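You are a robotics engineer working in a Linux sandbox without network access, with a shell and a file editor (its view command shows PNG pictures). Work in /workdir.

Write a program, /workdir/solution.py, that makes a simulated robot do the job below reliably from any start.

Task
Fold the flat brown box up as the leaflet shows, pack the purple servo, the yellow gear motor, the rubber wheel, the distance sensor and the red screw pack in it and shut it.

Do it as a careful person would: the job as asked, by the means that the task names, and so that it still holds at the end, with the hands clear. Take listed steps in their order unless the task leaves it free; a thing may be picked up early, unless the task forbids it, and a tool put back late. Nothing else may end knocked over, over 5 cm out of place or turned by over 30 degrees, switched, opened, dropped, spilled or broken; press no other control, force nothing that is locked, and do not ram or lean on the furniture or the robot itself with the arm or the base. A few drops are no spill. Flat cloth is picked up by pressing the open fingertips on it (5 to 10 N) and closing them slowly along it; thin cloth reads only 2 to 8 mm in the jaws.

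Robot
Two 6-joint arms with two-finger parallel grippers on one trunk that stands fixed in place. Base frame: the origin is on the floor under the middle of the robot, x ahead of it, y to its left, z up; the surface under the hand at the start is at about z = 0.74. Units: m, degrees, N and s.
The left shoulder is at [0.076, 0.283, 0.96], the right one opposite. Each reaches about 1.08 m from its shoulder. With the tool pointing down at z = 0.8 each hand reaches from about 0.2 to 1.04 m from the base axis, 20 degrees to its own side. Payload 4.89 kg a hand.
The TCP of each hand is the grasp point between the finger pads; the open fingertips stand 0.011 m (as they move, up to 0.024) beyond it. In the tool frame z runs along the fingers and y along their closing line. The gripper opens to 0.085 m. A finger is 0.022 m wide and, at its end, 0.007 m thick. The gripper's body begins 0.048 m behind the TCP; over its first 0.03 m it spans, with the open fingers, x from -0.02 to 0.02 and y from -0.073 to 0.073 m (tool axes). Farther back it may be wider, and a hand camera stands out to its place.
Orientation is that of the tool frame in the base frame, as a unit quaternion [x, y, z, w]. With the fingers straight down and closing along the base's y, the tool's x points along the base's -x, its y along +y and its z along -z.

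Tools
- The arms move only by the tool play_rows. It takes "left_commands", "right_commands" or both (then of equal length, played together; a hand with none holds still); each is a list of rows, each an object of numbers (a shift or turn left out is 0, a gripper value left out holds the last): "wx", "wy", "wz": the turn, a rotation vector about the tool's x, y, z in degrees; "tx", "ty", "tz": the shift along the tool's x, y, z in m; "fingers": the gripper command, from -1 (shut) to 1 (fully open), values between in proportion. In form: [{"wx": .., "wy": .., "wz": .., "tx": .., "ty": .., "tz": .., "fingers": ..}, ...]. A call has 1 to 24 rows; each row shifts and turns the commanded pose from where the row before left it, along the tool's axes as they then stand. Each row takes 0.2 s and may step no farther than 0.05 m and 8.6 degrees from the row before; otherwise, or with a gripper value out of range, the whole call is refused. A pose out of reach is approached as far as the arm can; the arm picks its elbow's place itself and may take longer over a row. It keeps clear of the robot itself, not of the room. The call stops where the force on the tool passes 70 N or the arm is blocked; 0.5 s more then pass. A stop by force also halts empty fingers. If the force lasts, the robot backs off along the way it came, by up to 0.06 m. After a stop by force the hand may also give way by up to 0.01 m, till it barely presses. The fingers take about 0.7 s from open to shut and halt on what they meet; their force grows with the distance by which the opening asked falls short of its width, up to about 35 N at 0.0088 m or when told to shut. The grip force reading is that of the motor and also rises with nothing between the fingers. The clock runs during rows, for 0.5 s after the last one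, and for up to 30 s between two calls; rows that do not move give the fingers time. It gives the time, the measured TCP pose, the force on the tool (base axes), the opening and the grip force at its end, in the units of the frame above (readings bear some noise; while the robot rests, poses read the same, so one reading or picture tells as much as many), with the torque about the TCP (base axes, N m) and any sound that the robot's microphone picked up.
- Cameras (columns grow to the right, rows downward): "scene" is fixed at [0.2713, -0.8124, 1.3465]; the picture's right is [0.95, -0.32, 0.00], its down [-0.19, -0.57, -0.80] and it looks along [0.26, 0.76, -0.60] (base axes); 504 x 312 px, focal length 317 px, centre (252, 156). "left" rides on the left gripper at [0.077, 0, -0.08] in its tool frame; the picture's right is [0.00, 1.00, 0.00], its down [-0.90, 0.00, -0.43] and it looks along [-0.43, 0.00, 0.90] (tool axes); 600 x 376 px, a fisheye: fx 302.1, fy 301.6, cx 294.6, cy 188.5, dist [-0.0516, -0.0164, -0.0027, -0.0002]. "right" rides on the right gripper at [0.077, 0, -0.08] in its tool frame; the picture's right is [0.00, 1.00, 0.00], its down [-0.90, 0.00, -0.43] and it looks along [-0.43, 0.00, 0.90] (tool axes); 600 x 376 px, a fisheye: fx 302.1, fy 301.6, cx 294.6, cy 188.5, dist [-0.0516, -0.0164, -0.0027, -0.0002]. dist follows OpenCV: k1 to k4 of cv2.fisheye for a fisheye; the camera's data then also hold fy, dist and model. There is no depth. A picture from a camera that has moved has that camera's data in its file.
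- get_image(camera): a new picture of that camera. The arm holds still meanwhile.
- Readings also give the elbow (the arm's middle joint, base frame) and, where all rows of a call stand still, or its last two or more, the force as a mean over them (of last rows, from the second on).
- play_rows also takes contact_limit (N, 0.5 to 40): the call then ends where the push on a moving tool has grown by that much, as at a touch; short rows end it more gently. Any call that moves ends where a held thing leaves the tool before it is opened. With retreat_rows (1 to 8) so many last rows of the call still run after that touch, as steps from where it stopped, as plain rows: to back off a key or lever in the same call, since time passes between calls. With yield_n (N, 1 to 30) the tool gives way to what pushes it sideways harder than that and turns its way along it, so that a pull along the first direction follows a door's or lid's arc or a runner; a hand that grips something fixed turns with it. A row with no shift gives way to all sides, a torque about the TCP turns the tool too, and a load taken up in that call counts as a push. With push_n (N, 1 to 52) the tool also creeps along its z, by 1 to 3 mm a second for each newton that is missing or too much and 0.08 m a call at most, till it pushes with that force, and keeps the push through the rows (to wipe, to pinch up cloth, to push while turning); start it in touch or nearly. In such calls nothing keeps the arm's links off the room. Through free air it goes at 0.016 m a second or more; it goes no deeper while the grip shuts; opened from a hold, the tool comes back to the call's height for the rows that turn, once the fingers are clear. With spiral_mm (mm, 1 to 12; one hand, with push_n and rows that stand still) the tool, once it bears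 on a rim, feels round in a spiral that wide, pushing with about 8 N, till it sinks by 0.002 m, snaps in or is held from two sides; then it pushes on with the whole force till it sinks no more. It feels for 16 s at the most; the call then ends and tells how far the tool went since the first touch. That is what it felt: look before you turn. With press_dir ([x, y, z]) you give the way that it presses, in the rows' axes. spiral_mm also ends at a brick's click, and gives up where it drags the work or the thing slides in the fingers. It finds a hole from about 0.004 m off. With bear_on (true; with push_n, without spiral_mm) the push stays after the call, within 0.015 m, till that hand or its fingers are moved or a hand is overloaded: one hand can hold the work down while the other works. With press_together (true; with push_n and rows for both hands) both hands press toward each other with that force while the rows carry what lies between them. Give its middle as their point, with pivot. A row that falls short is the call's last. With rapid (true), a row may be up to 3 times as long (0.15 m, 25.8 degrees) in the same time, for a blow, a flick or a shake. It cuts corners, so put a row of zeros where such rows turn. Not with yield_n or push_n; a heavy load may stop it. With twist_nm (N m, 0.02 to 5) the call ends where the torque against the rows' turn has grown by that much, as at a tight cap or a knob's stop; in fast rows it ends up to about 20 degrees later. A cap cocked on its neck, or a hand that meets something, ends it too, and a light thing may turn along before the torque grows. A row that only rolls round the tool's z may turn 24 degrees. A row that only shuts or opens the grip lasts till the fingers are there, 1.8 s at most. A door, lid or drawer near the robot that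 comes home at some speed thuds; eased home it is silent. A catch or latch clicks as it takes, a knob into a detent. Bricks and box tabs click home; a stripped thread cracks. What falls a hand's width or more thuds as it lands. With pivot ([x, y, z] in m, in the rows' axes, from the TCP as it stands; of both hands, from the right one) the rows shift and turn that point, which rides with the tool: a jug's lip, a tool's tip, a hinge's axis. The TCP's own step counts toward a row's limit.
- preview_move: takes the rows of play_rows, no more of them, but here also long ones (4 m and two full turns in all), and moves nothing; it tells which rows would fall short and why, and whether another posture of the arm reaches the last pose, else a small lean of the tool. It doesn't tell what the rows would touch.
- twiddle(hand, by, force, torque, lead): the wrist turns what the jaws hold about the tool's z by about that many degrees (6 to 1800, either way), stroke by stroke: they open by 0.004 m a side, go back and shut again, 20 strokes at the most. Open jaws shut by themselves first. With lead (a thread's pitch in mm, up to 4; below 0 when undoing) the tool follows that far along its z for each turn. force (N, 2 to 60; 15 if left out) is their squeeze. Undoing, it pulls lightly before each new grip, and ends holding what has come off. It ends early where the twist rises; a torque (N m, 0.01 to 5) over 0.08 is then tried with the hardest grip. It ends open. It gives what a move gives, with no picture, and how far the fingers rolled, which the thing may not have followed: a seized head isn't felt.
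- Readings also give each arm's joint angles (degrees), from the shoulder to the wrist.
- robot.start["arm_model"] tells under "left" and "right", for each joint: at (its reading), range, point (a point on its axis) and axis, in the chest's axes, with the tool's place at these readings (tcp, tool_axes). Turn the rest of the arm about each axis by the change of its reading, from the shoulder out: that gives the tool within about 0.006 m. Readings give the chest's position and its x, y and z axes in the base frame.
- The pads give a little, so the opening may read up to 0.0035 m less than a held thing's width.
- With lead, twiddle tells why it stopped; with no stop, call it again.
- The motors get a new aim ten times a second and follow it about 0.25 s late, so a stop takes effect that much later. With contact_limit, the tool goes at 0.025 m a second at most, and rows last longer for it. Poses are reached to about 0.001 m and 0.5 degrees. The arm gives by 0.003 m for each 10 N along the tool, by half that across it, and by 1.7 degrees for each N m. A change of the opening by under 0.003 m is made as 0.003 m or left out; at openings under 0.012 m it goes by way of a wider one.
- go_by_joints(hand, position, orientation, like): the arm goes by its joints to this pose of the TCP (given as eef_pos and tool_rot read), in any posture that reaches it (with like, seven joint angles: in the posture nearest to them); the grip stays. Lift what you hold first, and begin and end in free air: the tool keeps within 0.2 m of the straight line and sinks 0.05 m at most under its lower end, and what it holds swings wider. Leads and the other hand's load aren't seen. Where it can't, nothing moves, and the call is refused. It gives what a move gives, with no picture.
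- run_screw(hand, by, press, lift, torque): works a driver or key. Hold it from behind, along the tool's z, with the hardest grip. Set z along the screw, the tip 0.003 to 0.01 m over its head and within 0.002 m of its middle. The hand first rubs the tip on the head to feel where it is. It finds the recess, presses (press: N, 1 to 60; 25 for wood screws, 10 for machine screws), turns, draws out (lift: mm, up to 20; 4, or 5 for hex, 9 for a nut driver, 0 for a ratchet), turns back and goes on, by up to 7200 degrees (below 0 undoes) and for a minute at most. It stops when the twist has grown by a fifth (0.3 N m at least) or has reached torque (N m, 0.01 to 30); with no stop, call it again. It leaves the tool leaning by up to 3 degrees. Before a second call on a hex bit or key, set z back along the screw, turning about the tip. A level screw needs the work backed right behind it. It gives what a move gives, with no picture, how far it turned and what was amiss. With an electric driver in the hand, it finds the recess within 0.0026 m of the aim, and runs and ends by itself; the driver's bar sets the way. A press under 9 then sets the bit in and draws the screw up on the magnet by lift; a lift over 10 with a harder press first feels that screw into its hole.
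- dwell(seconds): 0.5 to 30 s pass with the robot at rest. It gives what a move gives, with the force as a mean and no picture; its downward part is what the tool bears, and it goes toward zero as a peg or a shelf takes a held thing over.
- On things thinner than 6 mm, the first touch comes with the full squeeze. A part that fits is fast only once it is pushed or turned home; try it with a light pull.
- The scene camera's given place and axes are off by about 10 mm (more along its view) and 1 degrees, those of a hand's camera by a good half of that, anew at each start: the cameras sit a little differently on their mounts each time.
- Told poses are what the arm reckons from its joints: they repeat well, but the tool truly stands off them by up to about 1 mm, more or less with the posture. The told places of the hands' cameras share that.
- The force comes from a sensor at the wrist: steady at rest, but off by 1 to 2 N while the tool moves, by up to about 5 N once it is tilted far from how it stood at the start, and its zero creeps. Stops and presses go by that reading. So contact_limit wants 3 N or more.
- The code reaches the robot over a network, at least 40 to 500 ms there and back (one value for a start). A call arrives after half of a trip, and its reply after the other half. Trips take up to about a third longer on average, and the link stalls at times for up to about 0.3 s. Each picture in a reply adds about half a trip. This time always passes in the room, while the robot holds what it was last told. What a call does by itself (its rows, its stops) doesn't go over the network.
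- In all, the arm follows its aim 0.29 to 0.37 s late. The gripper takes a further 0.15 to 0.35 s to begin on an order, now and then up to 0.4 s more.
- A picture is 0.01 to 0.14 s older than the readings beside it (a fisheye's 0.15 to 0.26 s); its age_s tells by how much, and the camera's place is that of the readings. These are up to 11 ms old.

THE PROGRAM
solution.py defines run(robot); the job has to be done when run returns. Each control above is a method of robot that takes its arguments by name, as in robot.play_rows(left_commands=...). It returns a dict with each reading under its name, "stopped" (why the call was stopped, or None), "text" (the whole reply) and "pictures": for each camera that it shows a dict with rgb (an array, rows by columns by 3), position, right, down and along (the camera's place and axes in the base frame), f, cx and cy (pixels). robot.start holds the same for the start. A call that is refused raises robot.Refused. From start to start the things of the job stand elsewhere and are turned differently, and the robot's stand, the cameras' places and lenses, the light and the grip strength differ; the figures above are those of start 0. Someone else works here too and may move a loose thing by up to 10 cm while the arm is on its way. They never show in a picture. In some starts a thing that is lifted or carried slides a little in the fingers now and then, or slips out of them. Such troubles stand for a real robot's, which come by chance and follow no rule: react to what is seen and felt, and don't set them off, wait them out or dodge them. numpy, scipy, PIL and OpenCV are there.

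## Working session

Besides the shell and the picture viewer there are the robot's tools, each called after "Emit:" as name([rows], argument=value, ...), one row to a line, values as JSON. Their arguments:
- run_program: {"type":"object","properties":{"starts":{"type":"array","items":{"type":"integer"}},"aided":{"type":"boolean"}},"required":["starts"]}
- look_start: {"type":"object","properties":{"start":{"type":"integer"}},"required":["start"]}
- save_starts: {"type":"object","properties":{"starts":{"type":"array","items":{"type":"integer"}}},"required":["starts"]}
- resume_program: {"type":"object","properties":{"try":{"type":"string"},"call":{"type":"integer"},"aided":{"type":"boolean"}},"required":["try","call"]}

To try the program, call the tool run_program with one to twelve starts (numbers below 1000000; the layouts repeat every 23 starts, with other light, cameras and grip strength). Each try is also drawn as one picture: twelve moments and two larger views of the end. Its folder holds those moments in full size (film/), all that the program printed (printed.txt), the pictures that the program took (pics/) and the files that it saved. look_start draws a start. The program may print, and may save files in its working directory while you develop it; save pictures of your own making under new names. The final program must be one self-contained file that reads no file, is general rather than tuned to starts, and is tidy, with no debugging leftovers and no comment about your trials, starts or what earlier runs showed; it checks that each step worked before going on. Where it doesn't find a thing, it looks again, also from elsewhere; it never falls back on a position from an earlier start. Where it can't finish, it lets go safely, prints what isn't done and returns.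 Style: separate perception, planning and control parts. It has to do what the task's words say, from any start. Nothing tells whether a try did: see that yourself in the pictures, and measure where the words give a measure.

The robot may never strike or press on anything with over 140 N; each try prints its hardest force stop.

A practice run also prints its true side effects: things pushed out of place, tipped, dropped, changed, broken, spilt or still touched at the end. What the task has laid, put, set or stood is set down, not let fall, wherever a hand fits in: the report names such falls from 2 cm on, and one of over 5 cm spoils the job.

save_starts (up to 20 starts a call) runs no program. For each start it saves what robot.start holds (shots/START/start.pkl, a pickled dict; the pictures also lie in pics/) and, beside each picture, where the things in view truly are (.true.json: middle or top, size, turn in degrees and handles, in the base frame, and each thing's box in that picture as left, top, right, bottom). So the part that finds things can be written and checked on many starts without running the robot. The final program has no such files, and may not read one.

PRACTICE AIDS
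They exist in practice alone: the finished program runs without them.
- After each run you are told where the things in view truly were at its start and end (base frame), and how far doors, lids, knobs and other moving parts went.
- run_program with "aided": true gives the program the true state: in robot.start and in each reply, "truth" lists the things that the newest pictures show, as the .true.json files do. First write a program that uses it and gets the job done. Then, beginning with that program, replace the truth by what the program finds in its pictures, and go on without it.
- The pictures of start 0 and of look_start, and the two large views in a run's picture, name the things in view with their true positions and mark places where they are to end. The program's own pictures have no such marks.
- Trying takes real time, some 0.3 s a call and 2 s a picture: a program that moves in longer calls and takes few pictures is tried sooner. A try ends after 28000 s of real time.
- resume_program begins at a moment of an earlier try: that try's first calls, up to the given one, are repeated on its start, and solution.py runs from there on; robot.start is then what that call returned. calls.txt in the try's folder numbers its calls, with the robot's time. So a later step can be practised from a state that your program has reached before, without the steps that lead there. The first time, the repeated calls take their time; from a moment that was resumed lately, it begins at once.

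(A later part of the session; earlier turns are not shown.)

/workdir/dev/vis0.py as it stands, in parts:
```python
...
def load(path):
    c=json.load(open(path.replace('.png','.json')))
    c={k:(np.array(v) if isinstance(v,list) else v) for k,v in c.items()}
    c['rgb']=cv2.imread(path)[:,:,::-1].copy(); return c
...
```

Emit:
run_program(starts=[25,41,27,42,32,40], aided=true)

```text
start 25: the program ran to its end; ended at 89 s after 64 calls; force stops 0; side effects: none; picture: runs/053_start25/film.png
truly, at the start (base frame, m): flat brown box middle [0.632, -0.138, 0.741], turned -123.0 degrees; purple servo middle [0.573, 0.095, 0.75], turned 143.0 degrees; flat brown box inside top [0.634, -0.139, 0.743], turned -123.0 degrees; yellow gear motor middle [0.389, -0.02, 0.749], turned 55.0 degrees; rubber wheel middle [0.444, 0.041, 0.749], turned -108.0 degrees; distance sensor middle [0.752, 0.115, 0.749], turned 61.0 degrees; red screw pack middle [0.625, 0.193, 0.749], turned -120.0 degrees; flat brown box right back ear middle [0.664, -0.295, 0.741], turned to 0.0 degrees (shut 90.0, open 0.0); flat brown box back wall middle [0.727, -0.201, 0.741], turned to -0.0 degrees (shut 90.0, open 0.0); flat brown box right side middle [0.57, -0.233, 0.741], turned to -0.0 degrees (shut 90.0, open 0.0); flat brown box right lid wing middle [0.763, -0.348, 0.741], turned to 0.0 degrees (shut 90.0, open 0.0); flat brown box lid middle [0.817, -0.26, 0.741], turned to 0.0 degrees (shut 90.0, open 0.0); door lever middle [0.644, 0.589, 1.021], turned to -0.0 degrees (shut 0.0, open 40.0); flat brown box left back ear middle [0.788, -0.106, 0.741], turned to 0.0 degrees (shut 90.0, open 0.0); flat brown box left lid wing middle [0.876, -0.176, 0.741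], turned to 0.0 degrees (shut 90.0, open 0.0); flat brown box left side middle [0.694, -0.044, 0.741], turned to -0.0 degrees (shut 90.0, open 0.0)
truly, at the end (base frame, m): flat brown box middle [0.632, -0.138, 0.741], turned -123.0 degrees; purple servo middle [0.573, 0.095, 0.75], turned 143.0 degrees; flat brown box inside top [0.634, -0.139, 0.743], turned -123.0 degrees; yellow gear motor middle [0.389, -0.02, 0.749], turned 55.0 degrees; rubber wheel middle [0.444, 0.041, 0.749], turned -108.0 degrees; distance sensor middle [0.752, 0.115, 0.749], turned 61.0 degrees; red screw pack middle [0.625, 0.193, 0.749], turned -120.0 degrees; door lever middle [0.644, 0.589, 1.021], turned to -0.0 degrees (shut 0.0, open 40.0); door middle [0.44, 0.793, 0.999], turned to 0.0 degrees (shut 0.0, open 100.0)
truly, parts that move: flat brown box right back ear turns from 90 (shut) to 0 (open) degrees: 0 at the start, 0 to 0 on the way, 0 at the end; flat brown box back wall turns from 90 (shut) to 0 (open) degrees: -0 at the start, -0 to -0 on the way, -0 at the end; flat brown box right side turns from 90 (shut) to 0 (open) degrees: -0 at the start, -0 to -0 on the way, -0 at the end; flat brown box right lid wing turns from 90 (shut) to 0 (open) degrees: 0 at the start, 0 to 0 on the way, 0 at the end; flat brown box lid turns from 90 (shut) to 0 (open) degrees: 0 at the start, 0 to 0 on the way, 0 at the end; door lever turns from 0 (shut) to 40 (open) degrees: -0 at the start, -0 to -0 on the way, -0 at the end; flat brown box left back ear turns from 90 (shut) to 0 (open) degrees: 0 at the start, 0 to 0 on the way, 0 at the end; flat brown box left lid wing turns from 90 (shut) to 0 (open) degrees: 0 at the start, 0 to 0 on the way, 0 at the end
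#25 TROUBLE the arms have no room for it
#35 TROUBLE the arms have no room for it
#44 TROUBLE the arms have no room for it
#53 TROUBLE the arms have no room for it
#62 TROUBLE the arms have no room for it
Not done, as the arms have no room for it: fold the sides; turn the ears in; lock the front wall; fold the wings, the flap and the back wall; pack the purple servo; pack the yellow gear motor; pack the rubber wheel; pack the distance sensor; pack the red screw pack; shut the lid
calls 64 sim 89s real 110s cpu 1s

start 41: the program ran to its end; ended at 86 s after 64 calls; force stops 0; side effects: none; picture: runs/053_start41/film.png
truly, at the start (base frame, m): flat brown box middle [0.651, -0.154, 0.741], turned -103.0 degrees; purple servo middle [0.424, 0.001, 0.75], turned 129.0 degrees; flat brown box inside top [0.653, -0.155, 0.743], turned -103.0 degrees; yellow gear motor middle [0.506, 0.108, 0.749], turned -153.0 degrees; rubber wheel middle [0.387, -0.052, 0.749], turned -146.0 degrees; distance sensor middle [0.634, 0.138, 0.749], turned -124.0 degrees; red screw pack middle [0.571, 0.218, 0.749], turned 144.0 degrees; flat brown box right side middle [0.626, -0.265, 0.741], turned to -0.0 degrees (shut 90.0, open 0.0); flat brown box right back ear middle [0.735, -0.29, 0.741], turned to 0.0 degrees (shut 90.0, open 0.0); flat brown box back wall middle [0.762, -0.18, 0.741], turned to -0.0 degrees (shut 90.0, open 0.0); flat brown box right front ear middle [0.516, -0.239, 0.741], turned to -0.0 degrees (shut 90.0, open 0.0); flat brown box right lid wing middle [0.847, -0.305, 0.741], turned to 0.0 degrees (shut 90.0, open 0.0); flat brown box front wall middle [0.541, -0.129, 0.741], turned to -0.0 degrees (shut 90.0, open 0.0);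 flat brown box wall top middle [0.512, -0.122, 0.741], turned to -0.0 degrees (shut 90.0, open 0.0); flat brown box lid middle [0.867, -0.205, 0.741], turned to 0.0 degrees (shut 90.0, open 0.0); flat brown box left side middle [0.677, -0.044, 0.741], turned to -0.0 degrees (shut 90.0, open 0.0)
truly, at the end (base frame, m): flat brown box middle [0.651, -0.154, 0.741], turned -103.0 degrees; purple servo middle [0.424, 0.001, 0.75], turned 129.0 degrees; flat brown box inside top [0.653, -0.155, 0.743], turned -103.0 degrees; yellow gear motor middle [0.506, 0.108, 0.749], turned -153.0 degrees; rubber wheel middle [0.387, -0.052, 0.749], turned -146.0 degrees; distance sensor middle [0.634, 0.138, 0.749], turned -124.0 degrees; red screw pack middle [0.571, 0.218, 0.749], turned 144.0 degrees; door lever middle [0.644, 0.66, 1.021], turned to -0.0 degrees (shut 0.0, open 40.0); door middle [0.44, 0.864, 0.999], turned to 0.0 degrees (shut 0.0, open 100.0)
truly, parts that move: flat brown box right side turns from 90 (shut) to 0 (open) degrees: -0 at the start, -0 to -0 on the way, -0 at the end; flat brown box right back ear turns from 90 (shut) to 0 (open) degrees: 0 at the start, 0 to 0 on the way, 0 at the end; flat brown box back wall turns from 90 (shut) to 0 (open) degrees: -0 at the start, -0 to -0 on the way, -0 at the end; flat brown box right front ear turns from 90 (shut) to 0 (open) degrees: -0 at the start, -0 to -0 on the way, -0 at the end; flat brown box right lid wing turns from 90 (shut) to 0 (open) degrees: 0 at the start, 0 to 0 on the way, 0 at the end; flat brown box front wall turns from 90 (shut) to 0 (open) degrees: -0 at the start, -0 to -0 on the way, -0 at the end; flat brown box wall top turns from 90 (shut) to 0 (open) degrees: -0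 at the start, -0 to -0 on the way, -0 at the end; flat brown box lid turns from 90 (shut) to 0 (open) degrees: 0 at the start, 0 to 0 on the way, 0 at the end
#25 TROUBLE the arms have no room for it
#35 TROUBLE the arms have no room for it
#44 TROUBLE the arms have no room for it
#53 TROUBLE the arms have no room for it
#62 TROUBLE the arms have no room for it
Not done, as the arms have no room for it: fold the sides; turn the ears in; lock the front wall; fold the wings, the flap and the back wall; pack the purple servo; pack the yellow gear motor; pack the rubber wheel; pack the distance sensor; pack the red screw pack; shut the lid
calls 64 sim 86s real 106s cpu 1s

start 27: the program ran to its end; ended at 92 s after 64 calls; force stops 0; side effects: none; picture: runs/053_start27/film.png
truly, at the start (base frame, m): flat brown box middle [0.739, -0.155, 0.741], turned 168.0 degrees; purple servo middle [0.604, 0.093, 0.75], turned -44.0 degrees; flat brown box inside top [0.738, -0.157, 0.743], turned 168.0 degrees; yellow gear motor middle [0.983, -0.015, 0.749], turned 12.0 degrees; rubber wheel middle [0.709, 0.099, 0.749], turned -69.0 degrees; distance sensor middle [0.938, -0.117, 0.749], turned -22.0 degrees; red screw pack middle [0.782, 0.116, 0.749], turned -60.0 degrees; flat brown box right back ear middle [0.604, -0.241, 0.741], turned to 0.0 degrees (shut 90.0, open 0.0); flat brown box right side middle [0.628, -0.131, 0.741], turned to -0.0 degrees (shut 90.0, open 0.0); flat brown box back wall middle [0.714, -0.266, 0.741], turned to -0.0 degrees (shut 90.0, open 0.0); flat brown box right lid wing middle [0.59, -0.353, 0.741], turned to 0.0 degrees (shut 90.0, open 0.0); flat brown box lid middle [0.691, -0.371, 0.741], turned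 to 0.0 degrees (shut 90.0, open 0.0); flat brown box right front ear middle [0.652, -0.021, 0.741], turned to -0.0 degrees (shut 90.0, open 0.0); flat brown box left back ear middle [0.825, -0.29, 0.741], turned to 0.0 degrees (shut 90.0, open 0.0); flat brown box left lid wing middle [0.79, -0.397, 0.741], turned to 0.0 degrees (shut 90.0, open 0.0); flat brown box front wall middle [0.763, -0.045, 0.741], turned to -0.0 degrees (shut 90.0, open 0.0)
truly, at the end (base frame, m): flat brown box middle [0.739, -0.155, 0.741], turned 168.0 degrees; purple servo middle [0.604, 0.093, 0.75], turned -44.0 degrees; flat brown box inside top [0.738, -0.157, 0.743], turned 168.0 degrees; yellow gear motor middle [0.983, -0.015, 0.749], turned 12.0 degrees; rubber wheel middle [0.709, 0.099, 0.749], turned -69.0 degrees; distance sensor middle [0.938, -0.117, 0.749], turned -22.0 degrees; red screw pack middle [0.782, 0.116, 0.749], turned -60.0 degrees
truly, parts that move: flat brown box right back ear turns from 90 (shut) to 0 (open) degrees: 0 at the start, 0 to 0 on the way, 0 at the end; flat brown box right side turns from 90 (shut) to 0 (open) degrees: -0 at the start, -0 to -0 on the way, -0 at the end; flat brown box back wall turns from 90 (shut) to 0 (open) degrees: -0 at the start, -0 to -0 on the way, -0 at the end; flat brown box right lid wing turns from 90 (shut) to 0 (open) degrees: 0 at the start, 0 to 0 on the way, 0 at the end; flat brown box lid turns from 90 (shut) to 0 (open) degrees: 0 at the start, 0 to 0 on the way, 0 at the end; flat brown box right front ear turns from 90 (shut) to 0 (open) degrees: -0 at the start, -0 to -0 on the way, -0 at the end; flat brown box left back ear turns from 90 (shut) to 0 (open) degrees: 0 at the start, 0 to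 0 on the way, 0 at the end; flat brown box left lid wing turns from 90 (shut) to 0 (open) degrees: 0 at the start, 0 to 0 on the way, 0 at the end
#25 TROUBLE the arms have no room for it
#35 TROUBLE the arms have no room for it
#44 TROUBLE the arms have no room for it
#53 TROUBLE the arms have no room for it
#62 TROUBLE the arms have no room for it
Not done, as the arms have no room for it: fold the sides; turn the ears in; lock the front wall; fold the wings, the flap and the back wall; pack the purple servo; pack the yellow gear motor; pack the rubber wheel; pack the distance sensor; pack the red screw pack; shut the lid
calls 64 sim 92s real 114s cpu 1s

start 42: the program ran to its end; ended at 507 s after 237 calls; force stops 0; side effects: none; picture: runs/053_start42/film.png
truly, at the start (base frame, m): flat brown box middle [0.395, -0.163, 0.741], turned 166.0 degrees; purple servo middle [0.494, 0.146, 0.75], turned 19.0 degrees; flat brown box inside top [0.395, -0.164, 0.743], turned 166.0 degrees; yellow gear motor middle [0.368, 0.157, 0.749], turned -20.0 degrees; rubber wheel middle [0.646, 0.122, 0.749], turned -114.0 degrees; distance sensor middle [0.566, 0.162, 0.749], turned 142.0 degrees; red screw pack middle [0.5, 0.071, 0.749], turned -171.0 degrees; box leaflet middle [0.637, -0.346, 0.873], turned -95.0 degrees; flat brown box left side middle [0.505, -0.189, 0.741], turned to -0.0 degrees (shut 90.0, open 0.0); flat brown box left back ear middle [0.479, -0.299, 0.741], turned to 0.0 degrees (shut 90.0, open 0.0); flat brown box left front ear middle [0.532, -0.08, 0.741], turned to -0.0 degrees (shut 90.0, open 0.0); flat brown box back wall middle [0.369, -0.273, 0.741], turned to -0.0 degrees (shut 90.0, open 0.0); flat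 brown box front wall middle [0.422, -0.053, 0.741], turned to -0.0 degrees (shut 90.0, open 0.0); flat brown box left lid wing middle [0.443, -0.405, 0.741], turned to 0.0 degrees (shut 90.0, open 0.0); flat brown box wall top middle [0.429, -0.024, 0.741], turned to -0.0 degrees (shut 90.0, open 0.0); flat brown box inner wall middle [0.436, 0.005, 0.741], turned to -0.0 degrees (shut 90.0, open 0.0)
truly, at the end (base frame, m): flat brown box middle [0.352, -0.153, 0.742], turned 167.0 degrees; purple servo middle [0.494, 0.146, 0.75], turned 19.0 degrees; flat brown box inside top [0.351, -0.154, 0.743], turned 167.0 degrees; yellow gear motor middle [0.368, 0.157, 0.749], turned -20.0 degrees; rubber wheel middle [0.646, 0.122, 0.749], turned -114.0 degrees; distance sensor middle [0.566, 0.162, 0.749], turned 142.0 degrees; red screw pack middle [0.5, 0.071, 0.749], turned -171.0 degrees; flat brown box lid flap middle [0.276, -0.468, 0.742], turned to 0.0 degrees (shut 90.0, open 0.0); flat brown box left lid wing middle [0.399, -0.395, 0.742], turned to 0.0 degrees (shut 90.0, open 0.0); flat brown box lid middle [0.3, -0.368, 0.741], turned to 0.0 degrees (shut 90.0, open 0.0); box leaflet middle [0.637, -0.346, 0.873], turned -95.0 degrees; flat brown box left back ear middle [0.393, -0.265, 0.771], turned to 56.8 degrees (shut 90.0, open 0.0)
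truly, parts that move: flat brown box left side turns from 90 (shut) to 0 (open) degrees: -0 at the start, -0 to 153.7 on the way, 81.1 at the end; flat brown box left back ear turns from 90 (shut) to 0 (open) degrees: 0 at the start, -48.8 to 108.2 on the way, 56.8 at the end; flat brown box left front ear turns from 90 (shut) to 0 (open) degrees: -0 at the start, -48.8 to 142.9 on the way, 73.9 at the end; flat brown box back wall turns from 90 (shut) to 0 (open) degrees: -0 at the start, -0 to 0.2 on the way, -0 at the end; flat brown box front wall turns from 90 (shut) to 0 (open) degrees: -0 at the start, -0 to 0.1 on the way, 0.1 at the end; flat brown box left lid wing turns from 90 (shut) to 0 (open) degrees: 0 at the start, 0 to 0 on the way, 0 at the end; flat brown box wall top turns from 90 (shut) to 0 (open) degrees: -0 at the start, -0 to -0 on the way, -0 at the end; flat brown box inner wall turns from 90 (shut) to 0 (open) degrees: -0 at the start, -0 to -0 on the way, -0 at the end
#59 100s ns=83 @398,-163,-13.7
#74 drag right (-50, 0, 0)
#97 176s fs=82 @349,-151,-13.6
#115 214s ffe=74 @350,-152,-13.7
#133 249s nfe=74 @350,-152,-13.6
#151 286s fbe=57 @351,-152,-13.5
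  161 r 8r -132.6,-85.1,15.7 F -0,0,1 g0.0 stopped in row 8  stopped in row 8 (right hand): the force on the tool changed by as muc
#161 TROUBLE the right hand is blocked
  182 r 8r -130.9,-85.5,16.5 F -0,0,1 g0.0 stopped in row 8  stopped in row 8 (right hand): the force on the tool changed by as muc
#182 TROUBLE the right hand is blocked
  203 r 8r -131.5,-85.1,16.0 F 0,0,2 g0.0 stopped in row 8 ( stopped in row 8 (right hand): the force on the tool changed by as muc
#203 TROUBLE the right hand is blocked
  224 r 8r -131.9,-85.8,16.1 F -1,0,1 g0.0 stopped in row 8  stopped in row 8 (right hand): the force on the tool changed by as muc
#224 TROUBLE the right hand is blocked
#235 TROUBLE the right hand is blocked
Not done, as the right hand is blocked: turn the ears in; lock the front wall; fold the wings, the flap and the back wall; pack the purple servo; pack the yellow gear motor; pack the rubber wheel; pack the distance sensor; pack the red screw pack; shut the lid
calls 237 sim 507s real 508s cpu 31s

start 32: the program ran to its end; ended at 258 s after 155 calls; force stops 9, the hardest at 70 N; side effects: none; picture: runs/053_start32/film.png
truly, at the start (base frame, m): flat brown box middle [0.449, -0.128, 0.741], turned -174.0 degrees; purple servo middle [0.331, 0.21, 0.75], turned -54.0 degrees; flat brown box inside top [0.449, -0.129, 0.743], turned -174.0 degrees; yellow gear motor middle [0.604, 0.075, 0.749], turned 154.0 degrees; rubber wheel middle [0.312, 0.073, 0.749], turned 165.0 degrees; distance sensor middle [0.451, 0.136, 0.749], turned -159.0 degrees; red screw pack middle [0.661, -0.015, 0.749], turned -1.0 degrees; flat brown box left side middle [0.562, -0.117, 0.741], turned to -0.0 degrees (shut 90.0, open 0.0); flat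 brown box left back ear middle [0.572, -0.229, 0.741], turned to 0.0 degrees (shut 90.0, open 0.0); flat brown box back wall middle [0.46, -0.24, 0.741], turned to -0.0 degrees (shut 90.0, open 0.0); box leaflet middle [0.729, -0.348, 0.873], turned -87.0 degrees; flat brown box left front ear middle [0.551, -0.005, 0.741], turned to -0.0 degrees (shut 90.0, open 0.0); flat brown box front wall middle [0.438, -0.015, 0.741], turned to -0.0 degrees (shut 90.0, open 0.0); flat brown box left lid wing middle [0.573, -0.341, 0.741], turned to 0.0 degrees (shut 90.0, open 0.0); flat brown box lid middle [0.47, -0.348, 0.741], turned to 0.0 degrees (shut 90.0, open 0.0); flat brown box right side middle [0.336, -0.139, 0.741], turned to -0.0 degrees (shut 90.0, open 0.0)
truly, at the end (base frame, m): flat brown box middle [0.491, -0.129, 0.741], turned -177.0 degrees; purple servo middle [0.331, 0.21, 0.75], turned -54.0 degrees; flat brown box inside top [0.491, -0.13, 0.743], turned -177.0 degrees; yellow gear motor middle [0.604, 0.075, 0.749], turned 154.0 degrees; rubber wheel middle [0.312, 0.073, 0.749], turned 165.0 degrees; distance sensor middle [0.451, 0.136, 0.749], turned -159.0 degrees; red screw pack middle [0.661, -0.015, 0.749], turned -1.0 degrees; flat brown box lid flap middle [0.508, -0.453, 0.742], turned to -0.0 degrees (shut 90.0, open 0.0); flat brown box right lid wing middle [0.4, -0.358, 0.742], turned to 0.1 degrees (shut 90.0, open 0.0); flat brown box lid middle [0.503, -0.35, 0.742], turned to -0.1 degrees (shut 90.0, open 0.0)
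truly, parts that move: flat brown box left side turns from 90 (shut) to 0 (open) degrees: -0 at the start, -0 to 1 on the way, 0.9 at the end; flat brown box left back ear turns from 90 (shut) to 0 (open) degrees: 0 at the start, 0 to 0.1 on the way, 0.1 at the end; flat brown box back wall turns from 90 (shut) to 0 (open) degrees: -0 at the start, -0 to 0.1 on the way, 0.1 at the end; flat brown box left front ear turns from 90 (shut) to 0 (open) degrees: -0 at the start, -0 to -0 on the way, 0 at the end; flat brown box front wall turns from 90 (shut) to 0 (open) degrees: -0 at the start, -0 to 0.2 on the way, 0.2 at the end; flat brown box left lid wing turns from 90 (shut) to 0 (open) degrees: 0 at the start, 0 to 0 on the way, 0 at the end; flat brown box lid turns from 90 (shut) to 0 (open) degrees: 0 at the start, -0.1 to 0 on the way, -0.1 at the end; flat brown box right side turns from 90 (shut) to 0 (open) degrees: -0 at the start, -0 to 1.3 on the way, 1.3 at the end
  50 r 6r -149.1,-1.4,0.0 F -1,1,1 g0.0 stopped in row 6 (ri stopped in row 6 (right hand): the force on the tool passed its limit 
#58 92s BAD ns=0 @458,-128,4.8
  71 r 6r -155.4,-0.5,-0.1 F 1,1,1 g0.0 stopped in row 3 (ri stopped in row 3 (right hand): the force on the tool passed its limit 
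#72 slip
  76 r 6r -155.1,0.2,-0.1 F -0,-0,1 g0.0 stopped in row 4 (r stopped in row 4 (right hand): the force on the tool passed its limit 
#77 slip
  81 r 6r -153.2,-0.6,0.2 F 0,1,1 g0.0 stopped in row 4 (rig stopped in row 4 (right hand): the force on the tool passed its limit 
#82 slip
  86 r 6r -154.3,0.5,-0.2 F -0,1,1 g0.0 stopped in row 4 (ri stopped in row 4 (right hand): the force on the tool passed its limit 
#94 150s BAD ns=1 @467,-128,4.1
  107 r 6r -155.3,-0.6,-0.1 F 0,-1,2 g0.0 stopped in row 3 ( stopped in row 3 (right hand): the force on the tool passed its limit 
#108 slip
  112 r 6r -154.4,-0.4,0.1 F -1,-1,-0 g0.0 stopped in row 4  stopped in row 4 (right hand): the force on the tool passed its limit 
#113 slip
  117 r 6r -155.7,0.7,-0.2 F -1,1,0 g0.0 stopped in row 3 (r stopped in row 3 (right hand): the force on the tool passed its limit 
#118 slip
#130 212s BAD ns=1 @477,-128,3.7
  143 r 6r -149.4,-1.0,0.0 F -1,1,3 g0.0 stopped in row 6 (r stopped in row 6 (right hand): the force on the tool passed its limit 
#151 246s BAD ns=1 @491,-129,3.0
#151 TROUBLE it did not hold
Not done, as it did not hold: fold the sides; turn the ears in; lock the front wall; fold the wings, the flap and the back wall; pack the purple servo; pack the yellow gear motor; pack the rubber wheel; pack the distance sensor; pack the red screw pack; shut the lid
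calls 155 sim 258s real 306s cpu 4s

start 40: the program ran to its end; ended at 692 s after 308 calls; force stops 6, the hardest at 70 N; side effects: none; picture: runs/053_start40/film.png
truly, at the start (base frame, m): flat brown box middle [0.369, -0.162, 0.741], turned 167.0 degrees; purple servo middle [0.266, 0.147, 0.75], turned 18.0 degrees; flat brown box inside top [0.368, -0.164, 0.743], turned 167.0 degrees; yellow gear motor middle [0.259, 0.062, 0.749], turned 152.0 degrees; rubber wheel middle [0.687, 0.069, 0.749], turned 57.0 degrees; distance sensor middle [0.59, -0.072, 0.749], turned -54.0 degrees; red screw pack middle [0.502, 0.164, 0.749], turned -111.0 degrees; box leaflet middle [0.685, -0.358, 0.873], turned -76.0 degrees; flat brown box left back ear middle [0.452, -0.298, 0.741], turned to 0.0 degrees (shut 90.0, open 0.0); flat brown box inner wall middle [0.409, 0.006, 0.741], turned to -0.0 degrees (shut 90.0, open 0.0); flat brown box left side middle [0.479, -0.188, 0.741], turned to -0.0 degrees (shut 90.0, open 0.0); flat brown box left front ear middle [0.505, -0.079, 0.741], turned to -0.0 degrees (shut 90.0, open 0.0); flat brown box wall top middle [0.402, -0.023, 0.741], turned to -0.0 degrees (shut 90.0, open 0.0); flat brown box left lid wing middle [0.416, -0.405, 0.741], turned to 0.0 degrees (shut 90.0, open 0.0); flat brown box front wall middle [0.395, -0.052, 0.741], turned to -0.0 degrees (shut 90.0, open 0.0); flat brown box back wall middle [0.342, -0.272, 0.741], turned to -0.0 degrees (shut 90.0, open 0.0)
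truly, at the end (base frame, m): flat brown box middle [0.396, -0.172, 0.742], turned 165.0 degrees; purple servo middle [0.266, 0.147, 0.75], turned 18.0 degrees; flat brown box inside top [0.395, -0.174, 0.743], turned 165.0 degrees; yellow gear motor middle [0.259, 0.062, 0.749], turned 152.0 degrees; rubber wheel middle [0.687, 0.069, 0.749], turned 57.0 degrees; distance sensor middle [0.59, -0.072, 0.749], turned -54.0 degrees; red screw pack middle [0.502, 0.164, 0.749], turned -111.0 degrees; flat brown box lid flap middle [0.314, -0.486, 0.742], turned to 0.0 degrees (shut 90.0, open 0.0); flat brown box left lid wing middle [0.439, -0.415, 0.742], turned to 0.0 degrees (shut 90.0, open 0.0); flat brown box lid middle [0.34, -0.386, 0.741], turned to 0.0 degrees (shut 90.0, open 0.0); flat brown box left back ear middle [0.435, -0.286, 0.771], turned to 55.2 degrees (shut 90.0, open 0.0); flat brown box right lid wing middle [0.24, -0.364, 0.742], turned to 0.0 degrees (shut 90.0, open 0.0); box leaflet middle [0.685, -0.358, 0.873], turned -76.0 degrees
truly, parts that move: flat brown box left back ear turns from 90 (shut) to 0 (open) degrees: 0 at the start, -52 to 109.1 on the way, 55.2 at the end; flat brown box inner wall turns from 90 (shut) to 0 (open) degrees: -0 at the start, -0 to -0 on the way, -0 at the end; flat brown box left side turns from 90 (shut) to 0 (open) degrees: -0 at the start, -0 to 154.5 on the way, 81.3 at the end; flat brown box left front ear turns from 90 (shut) to 0 (open) degrees: -0 at the start, -52 to 142.9 on the way, 74.4 at the end; flat brown box wall top turns from 90 (shut) to 0 (open) degrees: -0 at the start, -0 to -0 on the way, -0 at the end; flat brown box left lid wing turns from 90 (shut) to 0 (open) degrees: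 0 at the start, 0 to 0.1 on the way, 0 at the end; flat brown box front wall turns from 90 (shut) to 0 (open) degrees: -0 at the start, -0 to 0.1 on the way, 0.1 at the end; flat brown box back wall turns from 90 (shut) to 0 (open) degrees: -0 at the start, -0 to 0.3 on the way, -0 at the end
  51 r 6r -152.0,-0.7,0.3 F -0,0,0 g0.0 stopped in row 4 (ri stopped in row 4 (right hand): the force on the tool passed its limit 
#59 111s BAD ns=1 @376,-165,-13.9
  72 r 6r -153.2,0.7,3.0 F 1,2,2 g0.0 stopped in row 4 (righ stopped in row 4 (right hand): the force on the tool passed its limit 
#73 slip
  77 r 6r -153.1,-0.3,0.5 F -1,-2,-1 g0.0 stopped in row 4 ( stopped in row 4 (right hand): the force on the tool passed its limit 
#78 slip
  82 r 6r -154.3,0.7,0.0 F 1,1,1 g0.0 stopped in row 4 (righ stopped in row 4 (right hand): the force on the tool passed its limit 
#83 slip
  87 r 6r -154.6,1.0,1.5 F 1,2,2 g0.0 stopped in row 4 (righ stopped in row 4 (right hand): the force on the tool passed its limit 
#88 slip
#89 TROUBLE the edge slips off the fingertip
  113 r 6r -153.5,1.0,0.2 F 0,1,-0 g0.0 stopped in row 4 (ri stopped in row 4 (right hand): the force on the tool passed its limit 
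#121 243s BAD ns=1 @391,-170,-14.7
#144 297s ns=86 @393,-170,-14.8
#166 344s fs=81 @393,-171,-14.7
#184 384s ffe=74 @394,-171,-14.8
#202 420s nfe=73 @394,-172,-14.6
#220 461s fbe=55 @395,-172,-14.6
  230 r 8r -131.7,-82.9,16.3 F -0,-1,1 g0.0 stopped in row 8 stopped in row 8 (right hand): the force on the tool changed by as muc
#230 TROUBLE the right hand is blocked
  252 r 8r -131.4,-82.0,15.8 F -1,-2,4 g0.0 stopped in row 8 stopped in row 8 (right hand): the force on the tool changed by as muc
#252 TROUBLE the right hand is blocked
  273 r 8r -132.9,-85.0,16.1 F 0,-1,1 g0.0 stopped in row 8  stopped in row 8 (right hand): the force on the tool changed by as muc
#273 TROUBLE the right hand is blocked
  294 r 8r -132.4,-84.9,16.2 F 0,-1,1 g0.0 stopped in row 8  stopped in row 8 (right hand): the force on the tool changed by as muc
#294 TROUBLE the right hand is blocked
#306 TROUBLE the right hand is blocked
Not done, as the right hand is blocked: turn the ears in; lock the front wall; fold the wings, the flap and the back wall; pack the purple servo; pack the yellow gear motor; pack the rubber wheel; pack the distance sensor; pack the red screw pack; shut the lid
calls 308 sim 692s real 740s cpu 28s
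```

```bash
cd /workdir/runs; sed -n '/plan ns/,$p' 053_start32/log.txt | cut -c1-330 | head -42; echo; sed -n '/plan ns/,$p' 053_start40/log.txt | cut -c1-130 | head -24; ls 053_start32/pics | head -50 | tr '\n' ' '
```

```text
 plan ns r at -158,0,7 z0.0,0.0,-1.0 aid 50,0 z-0.3,-0.3,-0.9
  43 l 4r 50.5,-0.5,61.6 F -1,-0,0 g0.0 
  44 l 7r 51.0,-0.5,13.4 F -1,-0,0 g0.0 
  45 l 10rP 51.0,-0.7,6.9 F -13,7,46 g0.0 
  46 r 4r -157.2,-0.1,61.7 F 0,0,0 g0.0 
  47 r 8r -157.8,-0.7,6.5 F 0,0,0 g0.0 
  48 r 2r -157.6,-0.6,1.7 F 0,1,-0 g0.0 
  49 r 6r -157.8,-0.6,-0.1 F -2,-0,8 g0.0 
  50 r 6r -149.1,-1.4,0.0 F -1,1,1 g0.0 stopped in row 6 (right hand): the force on the tool passed its limit at 70 N (the readings are from after the stop); the commanded pose is now the measured one
  51 r 7r -128.2,0.4,35.0 F 0,0,-0 g0.0 
  52 r 13r -57.2,1.3,9.1 F -0,1,0 g0.0 
  53 r 13r -122.4,0.9,48.3 F 1,0,0 g0.0 
  54 r 5r -123.6,0.1,129.7 F 0,-0,-0 g0.0 
  55 l 6r 52.5,-1.1,129.2 F -1,-1,-1 g0.0 
#58 92s BAD ns=0 @458,-128,4.8
  59 l 3r 50.1,0.3,130.2 F -2,-0,-1 g0.0 
  60 r 3r -157.2,0.2,130.2 F 0,0,-0 g0.0 
 plan ns r at -158,0,7 z0.0,0.0,-1.0 aid 50,0 z-0.3,-0.3,-0.9
  64 l 4r 50.0,-0.6,61.6 F -1,-0,0 g0.0 
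  65 l 7r 49.9,-0.4,13.3 F -1,-0,-0 g0.0 
  66 l 10rP 50.6,-0.8,6.9 F -13,8,44 g0.0 
  67 r 4r -157.8,0.2,62.1 F 0,1,0 g0.0 
  68 r 8r -157.9,-0.3,6.9 F 1,0,0 g0.0 
  69 r 2r -158.6,-0.2,2.6 F 0,0,0 g0.0 
  70 r 6r -158.1,-0.3,-0.3 F 1,-1,8 g0.0 
  71 r 6r -155.4,-0.5,-0.1 F 1,1,1 g0.0 stopped in row 3 (right hand): the force on the tool passed its limit at 70 N (the readings are from after the stop); the commanded pose is now the measured one
  72 r 7r -127.2,-0.1,35.7 F 0,-0,-0 g0.0 
#72 slip
  73 r 3r -158.3,-0.1,35.6 F 1,1,-0 g0.0 
  74 r 6r -158.3,-0.0,2.3 F 0,-0,0 g0.0 
  75 r 6r -158.2,-0.2,-0.2 F -1,-1,10 g0.0 
  76 r 6r -155.1,0.2,-0.1 F -0,-0,1 g0.0 stopped in row 4 (right hand): the force on the tool passed its limit at 70 N (the readings are from after the stop); the commanded pose is now the measured one
  77 r 7r -127.4,-0.0,36.1 F 0,-0,-1 g0.0 
#77 slip
  78 r 3r -157.8,0.5,36.1 F -0,-0,-0 g0.0 
  79 r 6r -158.4,0.1,2.0 F 1,0,0 g0.0 
  80 r 6r -158.3,-0.0,0.0 F -1,-0,10 g0.0 
  81 r 6r -153.2,-0.6,0.2 F 0,1,1 g0.0 stopped in row 4 (right hand): the force on the tool passed its limit at 70 N (the readings are from after the stop); the commanded pose is now the measured one
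  82 r 7r -127.1,-0.1,35.6 F 0,0,-0 g0.0 
#82 slip
  83 r 3r -157.5,-0.0,35.6 F 1,0,0 g0.0 
  84 r 6r -158.2,0.3,3.0 F 0,0,-0 g0.0 

 plan ns r at -158,0,7 z0.0,0.0,-1.0 aid 50,0 z-0.3,-0.3,-0.9
  44 l 4r 49.3,-0.7,61.3 F -0,-1,1 g0.0 
  45 l 7r 49.7,-0.6,13.3 F -1,-1,-0 g0.0 
  46 l 10rP 50.2,-0.4,7.4 F -14,4,44 g0.0 
  47 r 4r -157.1,-0.1,61.8 F 0,-1,0 g0.0 
  48 r 8r -157.4,0.1,6.9 F 0,-0,0 g0.0 
  49 r 2r -157.5,-0.6,2.0 F -0,-1,0 g0.0 
  50 r 6r -157.1,-0.2,-0.1 F 0,-3,9 g0.0 
  51 r 6r -152.0,-0.7,0.3 F -0,0,0 g0.0 stopped in row 4 (right hand): the force on the tool passed its limit at 70 N (the reading
  52 r 7r -128.5,0.8,35.0 F -0,-0,-0 g0.0 
  53 r 13r -57.3,0.6,8.6 F -0,-0,0 g0.0 
  54 r 13r -123.2,0.8,48.2 F 0,-0,-0 g0.0 
  55 r 5r -123.3,0.3,130.3 F 0,0,-1 g0.0 
  56 l 6r 51.2,-0.8,129.4 F -1,-1,-1 g0.0 
#59 111s BAD ns=1 @376,-165,-13.9
  60 l 3r 49.9,0.0,129.7 F -1,-1,-1 g0.0 
  61 r 3r -157.7,-0.8,129.2 F 0,-0,-0 g0.0 
 plan ns r at -158,0,7 z0.0,0.0,-1.0 aid 50,0 z-0.3,-0.3,-0.9
  65 l 4r 50.1,-0.1,62.6 F -1,-1,0 g0.0 
  66 l 7r 50.1,-0.2,13.8 F -0,-1,-0 g0.0 
  67 l 10rP 50.5,-0.0,7.5 F -13,4,44 g0.0 
  68 r 4r -157.7,0.2,62.8 F 0,-0,-0 g0.0 
  69 r 8r -157.1,0.6,7.2 F -1,-0,-0 g0.0 
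  70 r 2r -156.9,0.3,2.7 F -1,-0,0 g0.0 
000_left.json 000_left.png 000_right.json 000_right.png 000_scene.json 000_scene.png 006_scene.json 006_scene.png 009_left.json 009_left.png 010_right.json 010_right.png 014_left.json 014_left.png 015_right.json 015_right.png 019_left.json 019_left.png 020_right.json 020_right.png 023_left.json 023_left.png 024_right.json 024_right.png 028_left.json 028_left.png 029_right.json 029_right.png 033_left.json 033_left.png 034_right.json 034_right.png 038_left.json 038_left.png 039_right.json 039_right.png 042_left.json 042_left.png 043_right.json 043_right.png 049_scene.json 049_scene.png 050_left.json 050_left.png 051_right.json 051_right.png 069_scene.json 069_scene.png 070_left.json 070_left.png 
```

View /workdir/runs/053_start32/film.png

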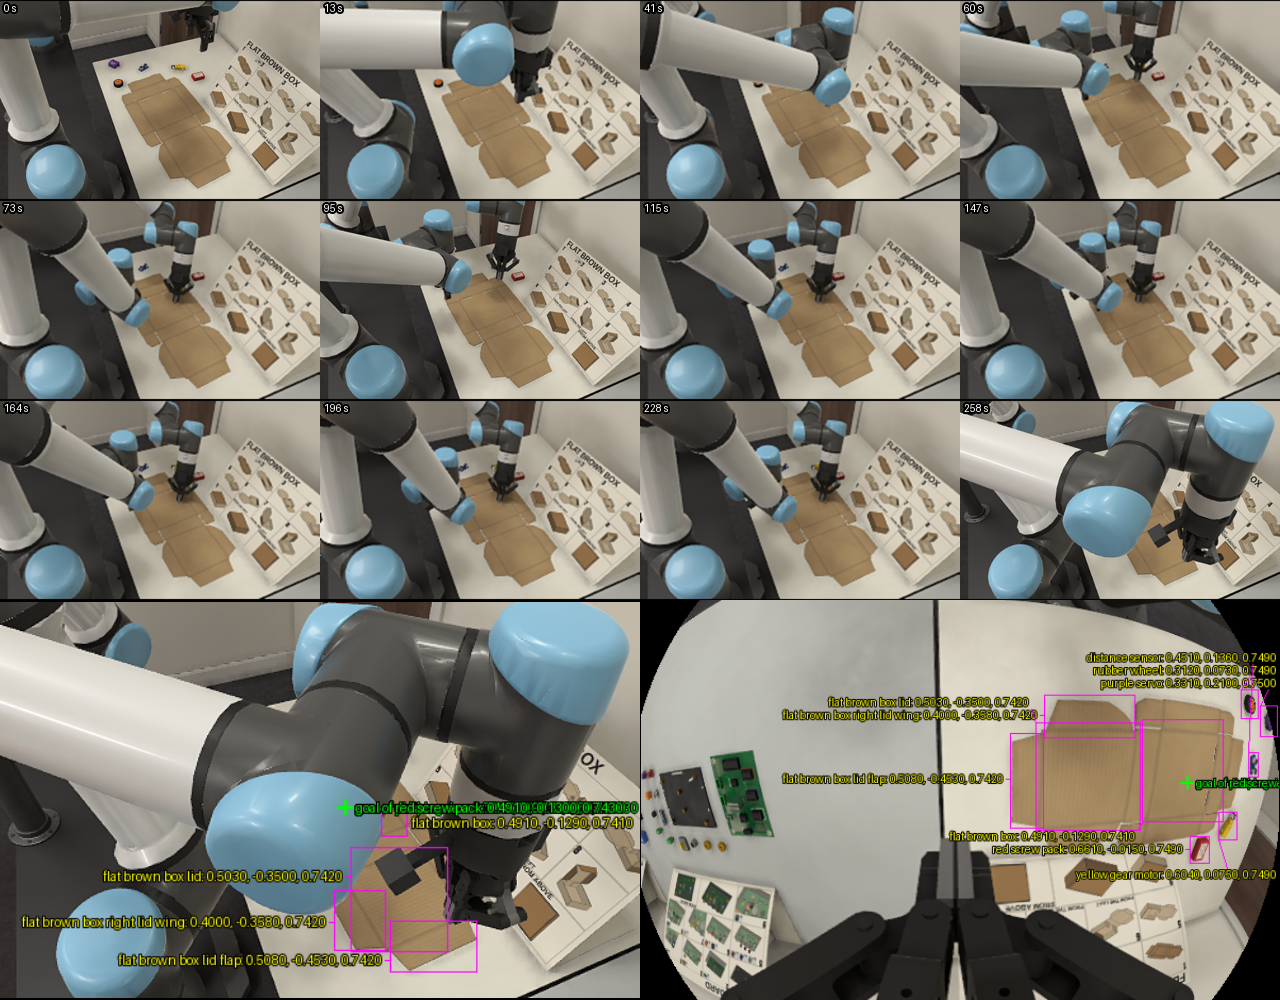

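```bash
cd /workdir/runs; sed -n '/plan nbe/,$p' 053_start42/log.txt | cut -c1-130 | head -12;  sed -n '/plan nbe/,$p' 053_start40/log.txt | cut -c1-130 | head -8; cd ../dev; python3 - <<'E'
import pickle
for d in ('053_start42','053_start40'):
    A={}
    for e in pickle.load(open(f'/workdir/runs/{d}/rec.pkl','rb')):
        for t in e['reply'].get('truth',[]):
            if 'right back ear' in t['name'] or 'right side' in t['name']: 
                k=t['name'][15:]; v=round(t['now'])
                if A.get(k)!=v: print(e['n'],k,v,end='; '); A[k]=v
    print()
E
cat mont.py; ls ../runs/053_start42/film ../runs/053_start25/pics | tr '\n' ' '
```

```text
 plan nbe r at -133,-85,13 z-0.3,-0.0,-1.0 aid 0,55 z-0.3,-0.3,-0.9
  157 l 4r -0.1,55.2,62.5 F -1,-1,1 g0.0 
  158 l 7r -0.1,54.9,13.8 F -1,-1,1 g0.0 
  159 l 10rP 0.0,55.0,6.7 F -13,3,46 g0.0 
  160 r 4r -133.9,-84.8,62.9 F -0,-0,1 g0.0 
  161 r 8r -132.6,-85.1,15.7 F -0,0,1 g0.0 stopped in row 8 (right hand): the force on the tool changed by as much as was asked; t
#161 TROUBLE the right hand is blocked
  162 r 11r -133.1,-84.9,130.5 F -0,-0,0 g0.0 
  163 l 14r -6.7,55.3,132.3 F -1,-2,-0 g0.0 
  165 l 21r -15.0,359.1,329.7 F 0,-1,-1 g0.0 
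  166 r 10r 127.0,-225.3,328.4 F -0,0,0 g0.0 
  169 l 6r 139.1,312.9,330.7 F -0,-0,-0 g0.0 
 plan nbe r at -132,-83,13 z-0.3,-0.0,-1.0 aid 0,55 z-0.3,-0.3,-0.9
  226 l 4r 0.1,54.8,62.3 F 0,-1,1 g0.0 
  227 l 7r -0.5,55.0,14.4 F -0,-1,0 g0.0 
  228 l 10rP -0.1,54.7,7.4 F -12,3,45 g0.0 
  229 r 4r -132.7,-82.9,63.2 F -0,-1,1 g0.0 
  230 r 8r -131.7,-82.9,16.3 F -0,-1,1 g0.0 stopped in row 8 (right hand): the force on the tool changed by as much as was asked; 
#230 TROUBLE the right hand is blocked
  231 r 11r -132.8,-82.5,129.5 F 0,-1,0 g0.0 
8 right back ear 0; 16 right side 0; 57 right side 83; 57 right back ear -36; 131 right side 82; 206 right back ear -35; 227 right back ear -34; 
16 right back ear 0; 16 right side 0; 57 right side 1; 142 right side 86; 142 right back ear -39; 200 right side 84; 234 right back ear -38; 234 right side 83; 255 right side 82; 276 right back ear -37; 298 right back ear -38; 
import sys
from PIL import Image, ImageDraw
def mont(files, out, cols=3, scale=1.0, rot=False):
    ims=[Image.open(f).convert('RGB') for f in files]
    if rot: ims=[i.rotate(180) for i in ims]
    ims=[i.resize((int(i.width*scale),int(i.height*scale)),Image.LANCZOS) for i in ims]
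    w=max(i.width for i in ims);h=max(i.height for i in ims)
    W=Image.new('RGB',(w*min(cols,len(ims)),h*((len(ims)+cols-1)//cols)))
    for k,i in enumerate(ims):
        W.paste(i,((k%cols)*w,(k//cols)*h)); ImageDraw.Draw(W).text(((k%cols)*w+3,(k//cols)*h+3),files[k].split('/')[-1],fill=(255,255,0))
    W.save(out)
if __name__=='__main__':
    mont(sys.argv[4:], '/tmp/m.png', int(sys.argv[1]), float(sys.argv[2]), sys.argv[3]=='r')
../runs/053_start25/pics: 000_left.json 000_left.png 000_right.json 000_right.png 000_scene.json 000_scene.png 006_scene.json 006_scene.png 009_left.json 009_left.png 011_right.json 011_right.png 014_left.json 014_left.png 015_right.json 015_right.png 019_left.json 019_left.png 020_right.json 020_right.png 024_left.json 024_left.png 025_right.json 025_right.png 029_left.json 029_left.png 030_right.json 030_right.png 031_scene.json 031_scene.png 037_left.json 037_left.png 038_right.json 038_right.png 041_left.json 041_left.png 042_right.json 042_right.png 043_scene.json 043_scene.png 046_left.json 046_left.png 047_right.json 047_right.png 051_left.json 051_left.png 052_right.json 052_right.png 053_scene.json 053_scene.png 056_left.json 056_left.png 057_right.json 057_right.png 061_left.json 061_left.png 062_right.json 062_right.png 063_scene.json 063_scene.png 066_left.json 066_left.png 068_right.json 068_right.png 071_left.json 071_left.png 072_right.json 072_right.png  ../runs/053_start42/film: 00_0s.png 01_33s.png 02_66s.png 03_101s.png 04_140s.png 05_186s.png 06_221s.png 07_286s.png 08_372s.png 09_432s.png 10_460s.png 11_507s.png 
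```

View /workdir/runs/053_start42/film.png

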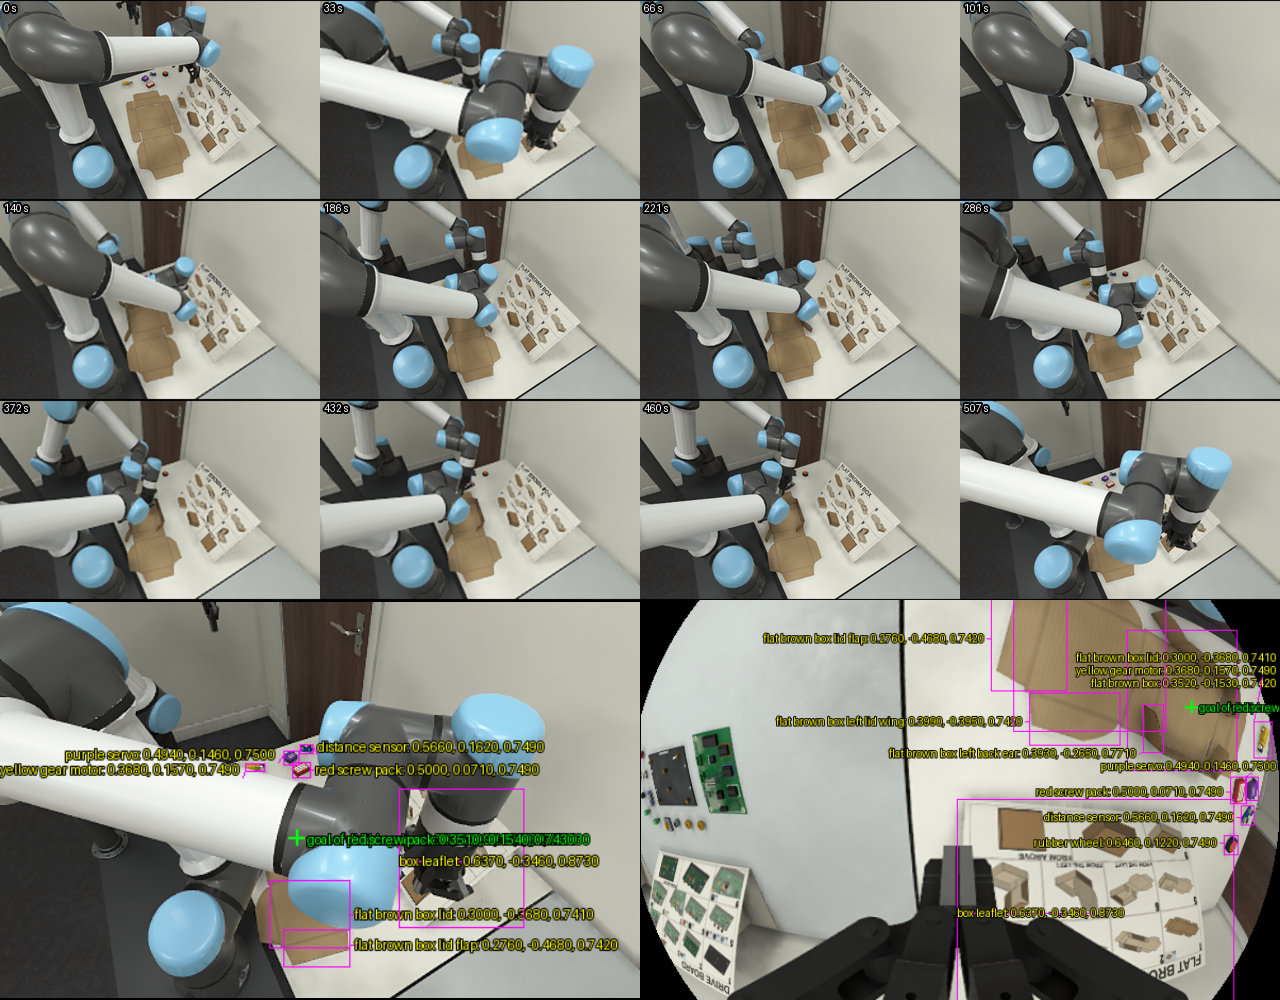

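```bash
cd /workdir/runs; python3 ../dev/mont.py 3 0.8 n 053_start25/pics/{000_scene,014_left,015_right,019_left,020_right,029_left}.png 053_start27/pics/000_scene.png $(ls 053_start27/pics/*_{left,right}.png | sort | sed -n '5,9p')
```

```text
(no output)
```

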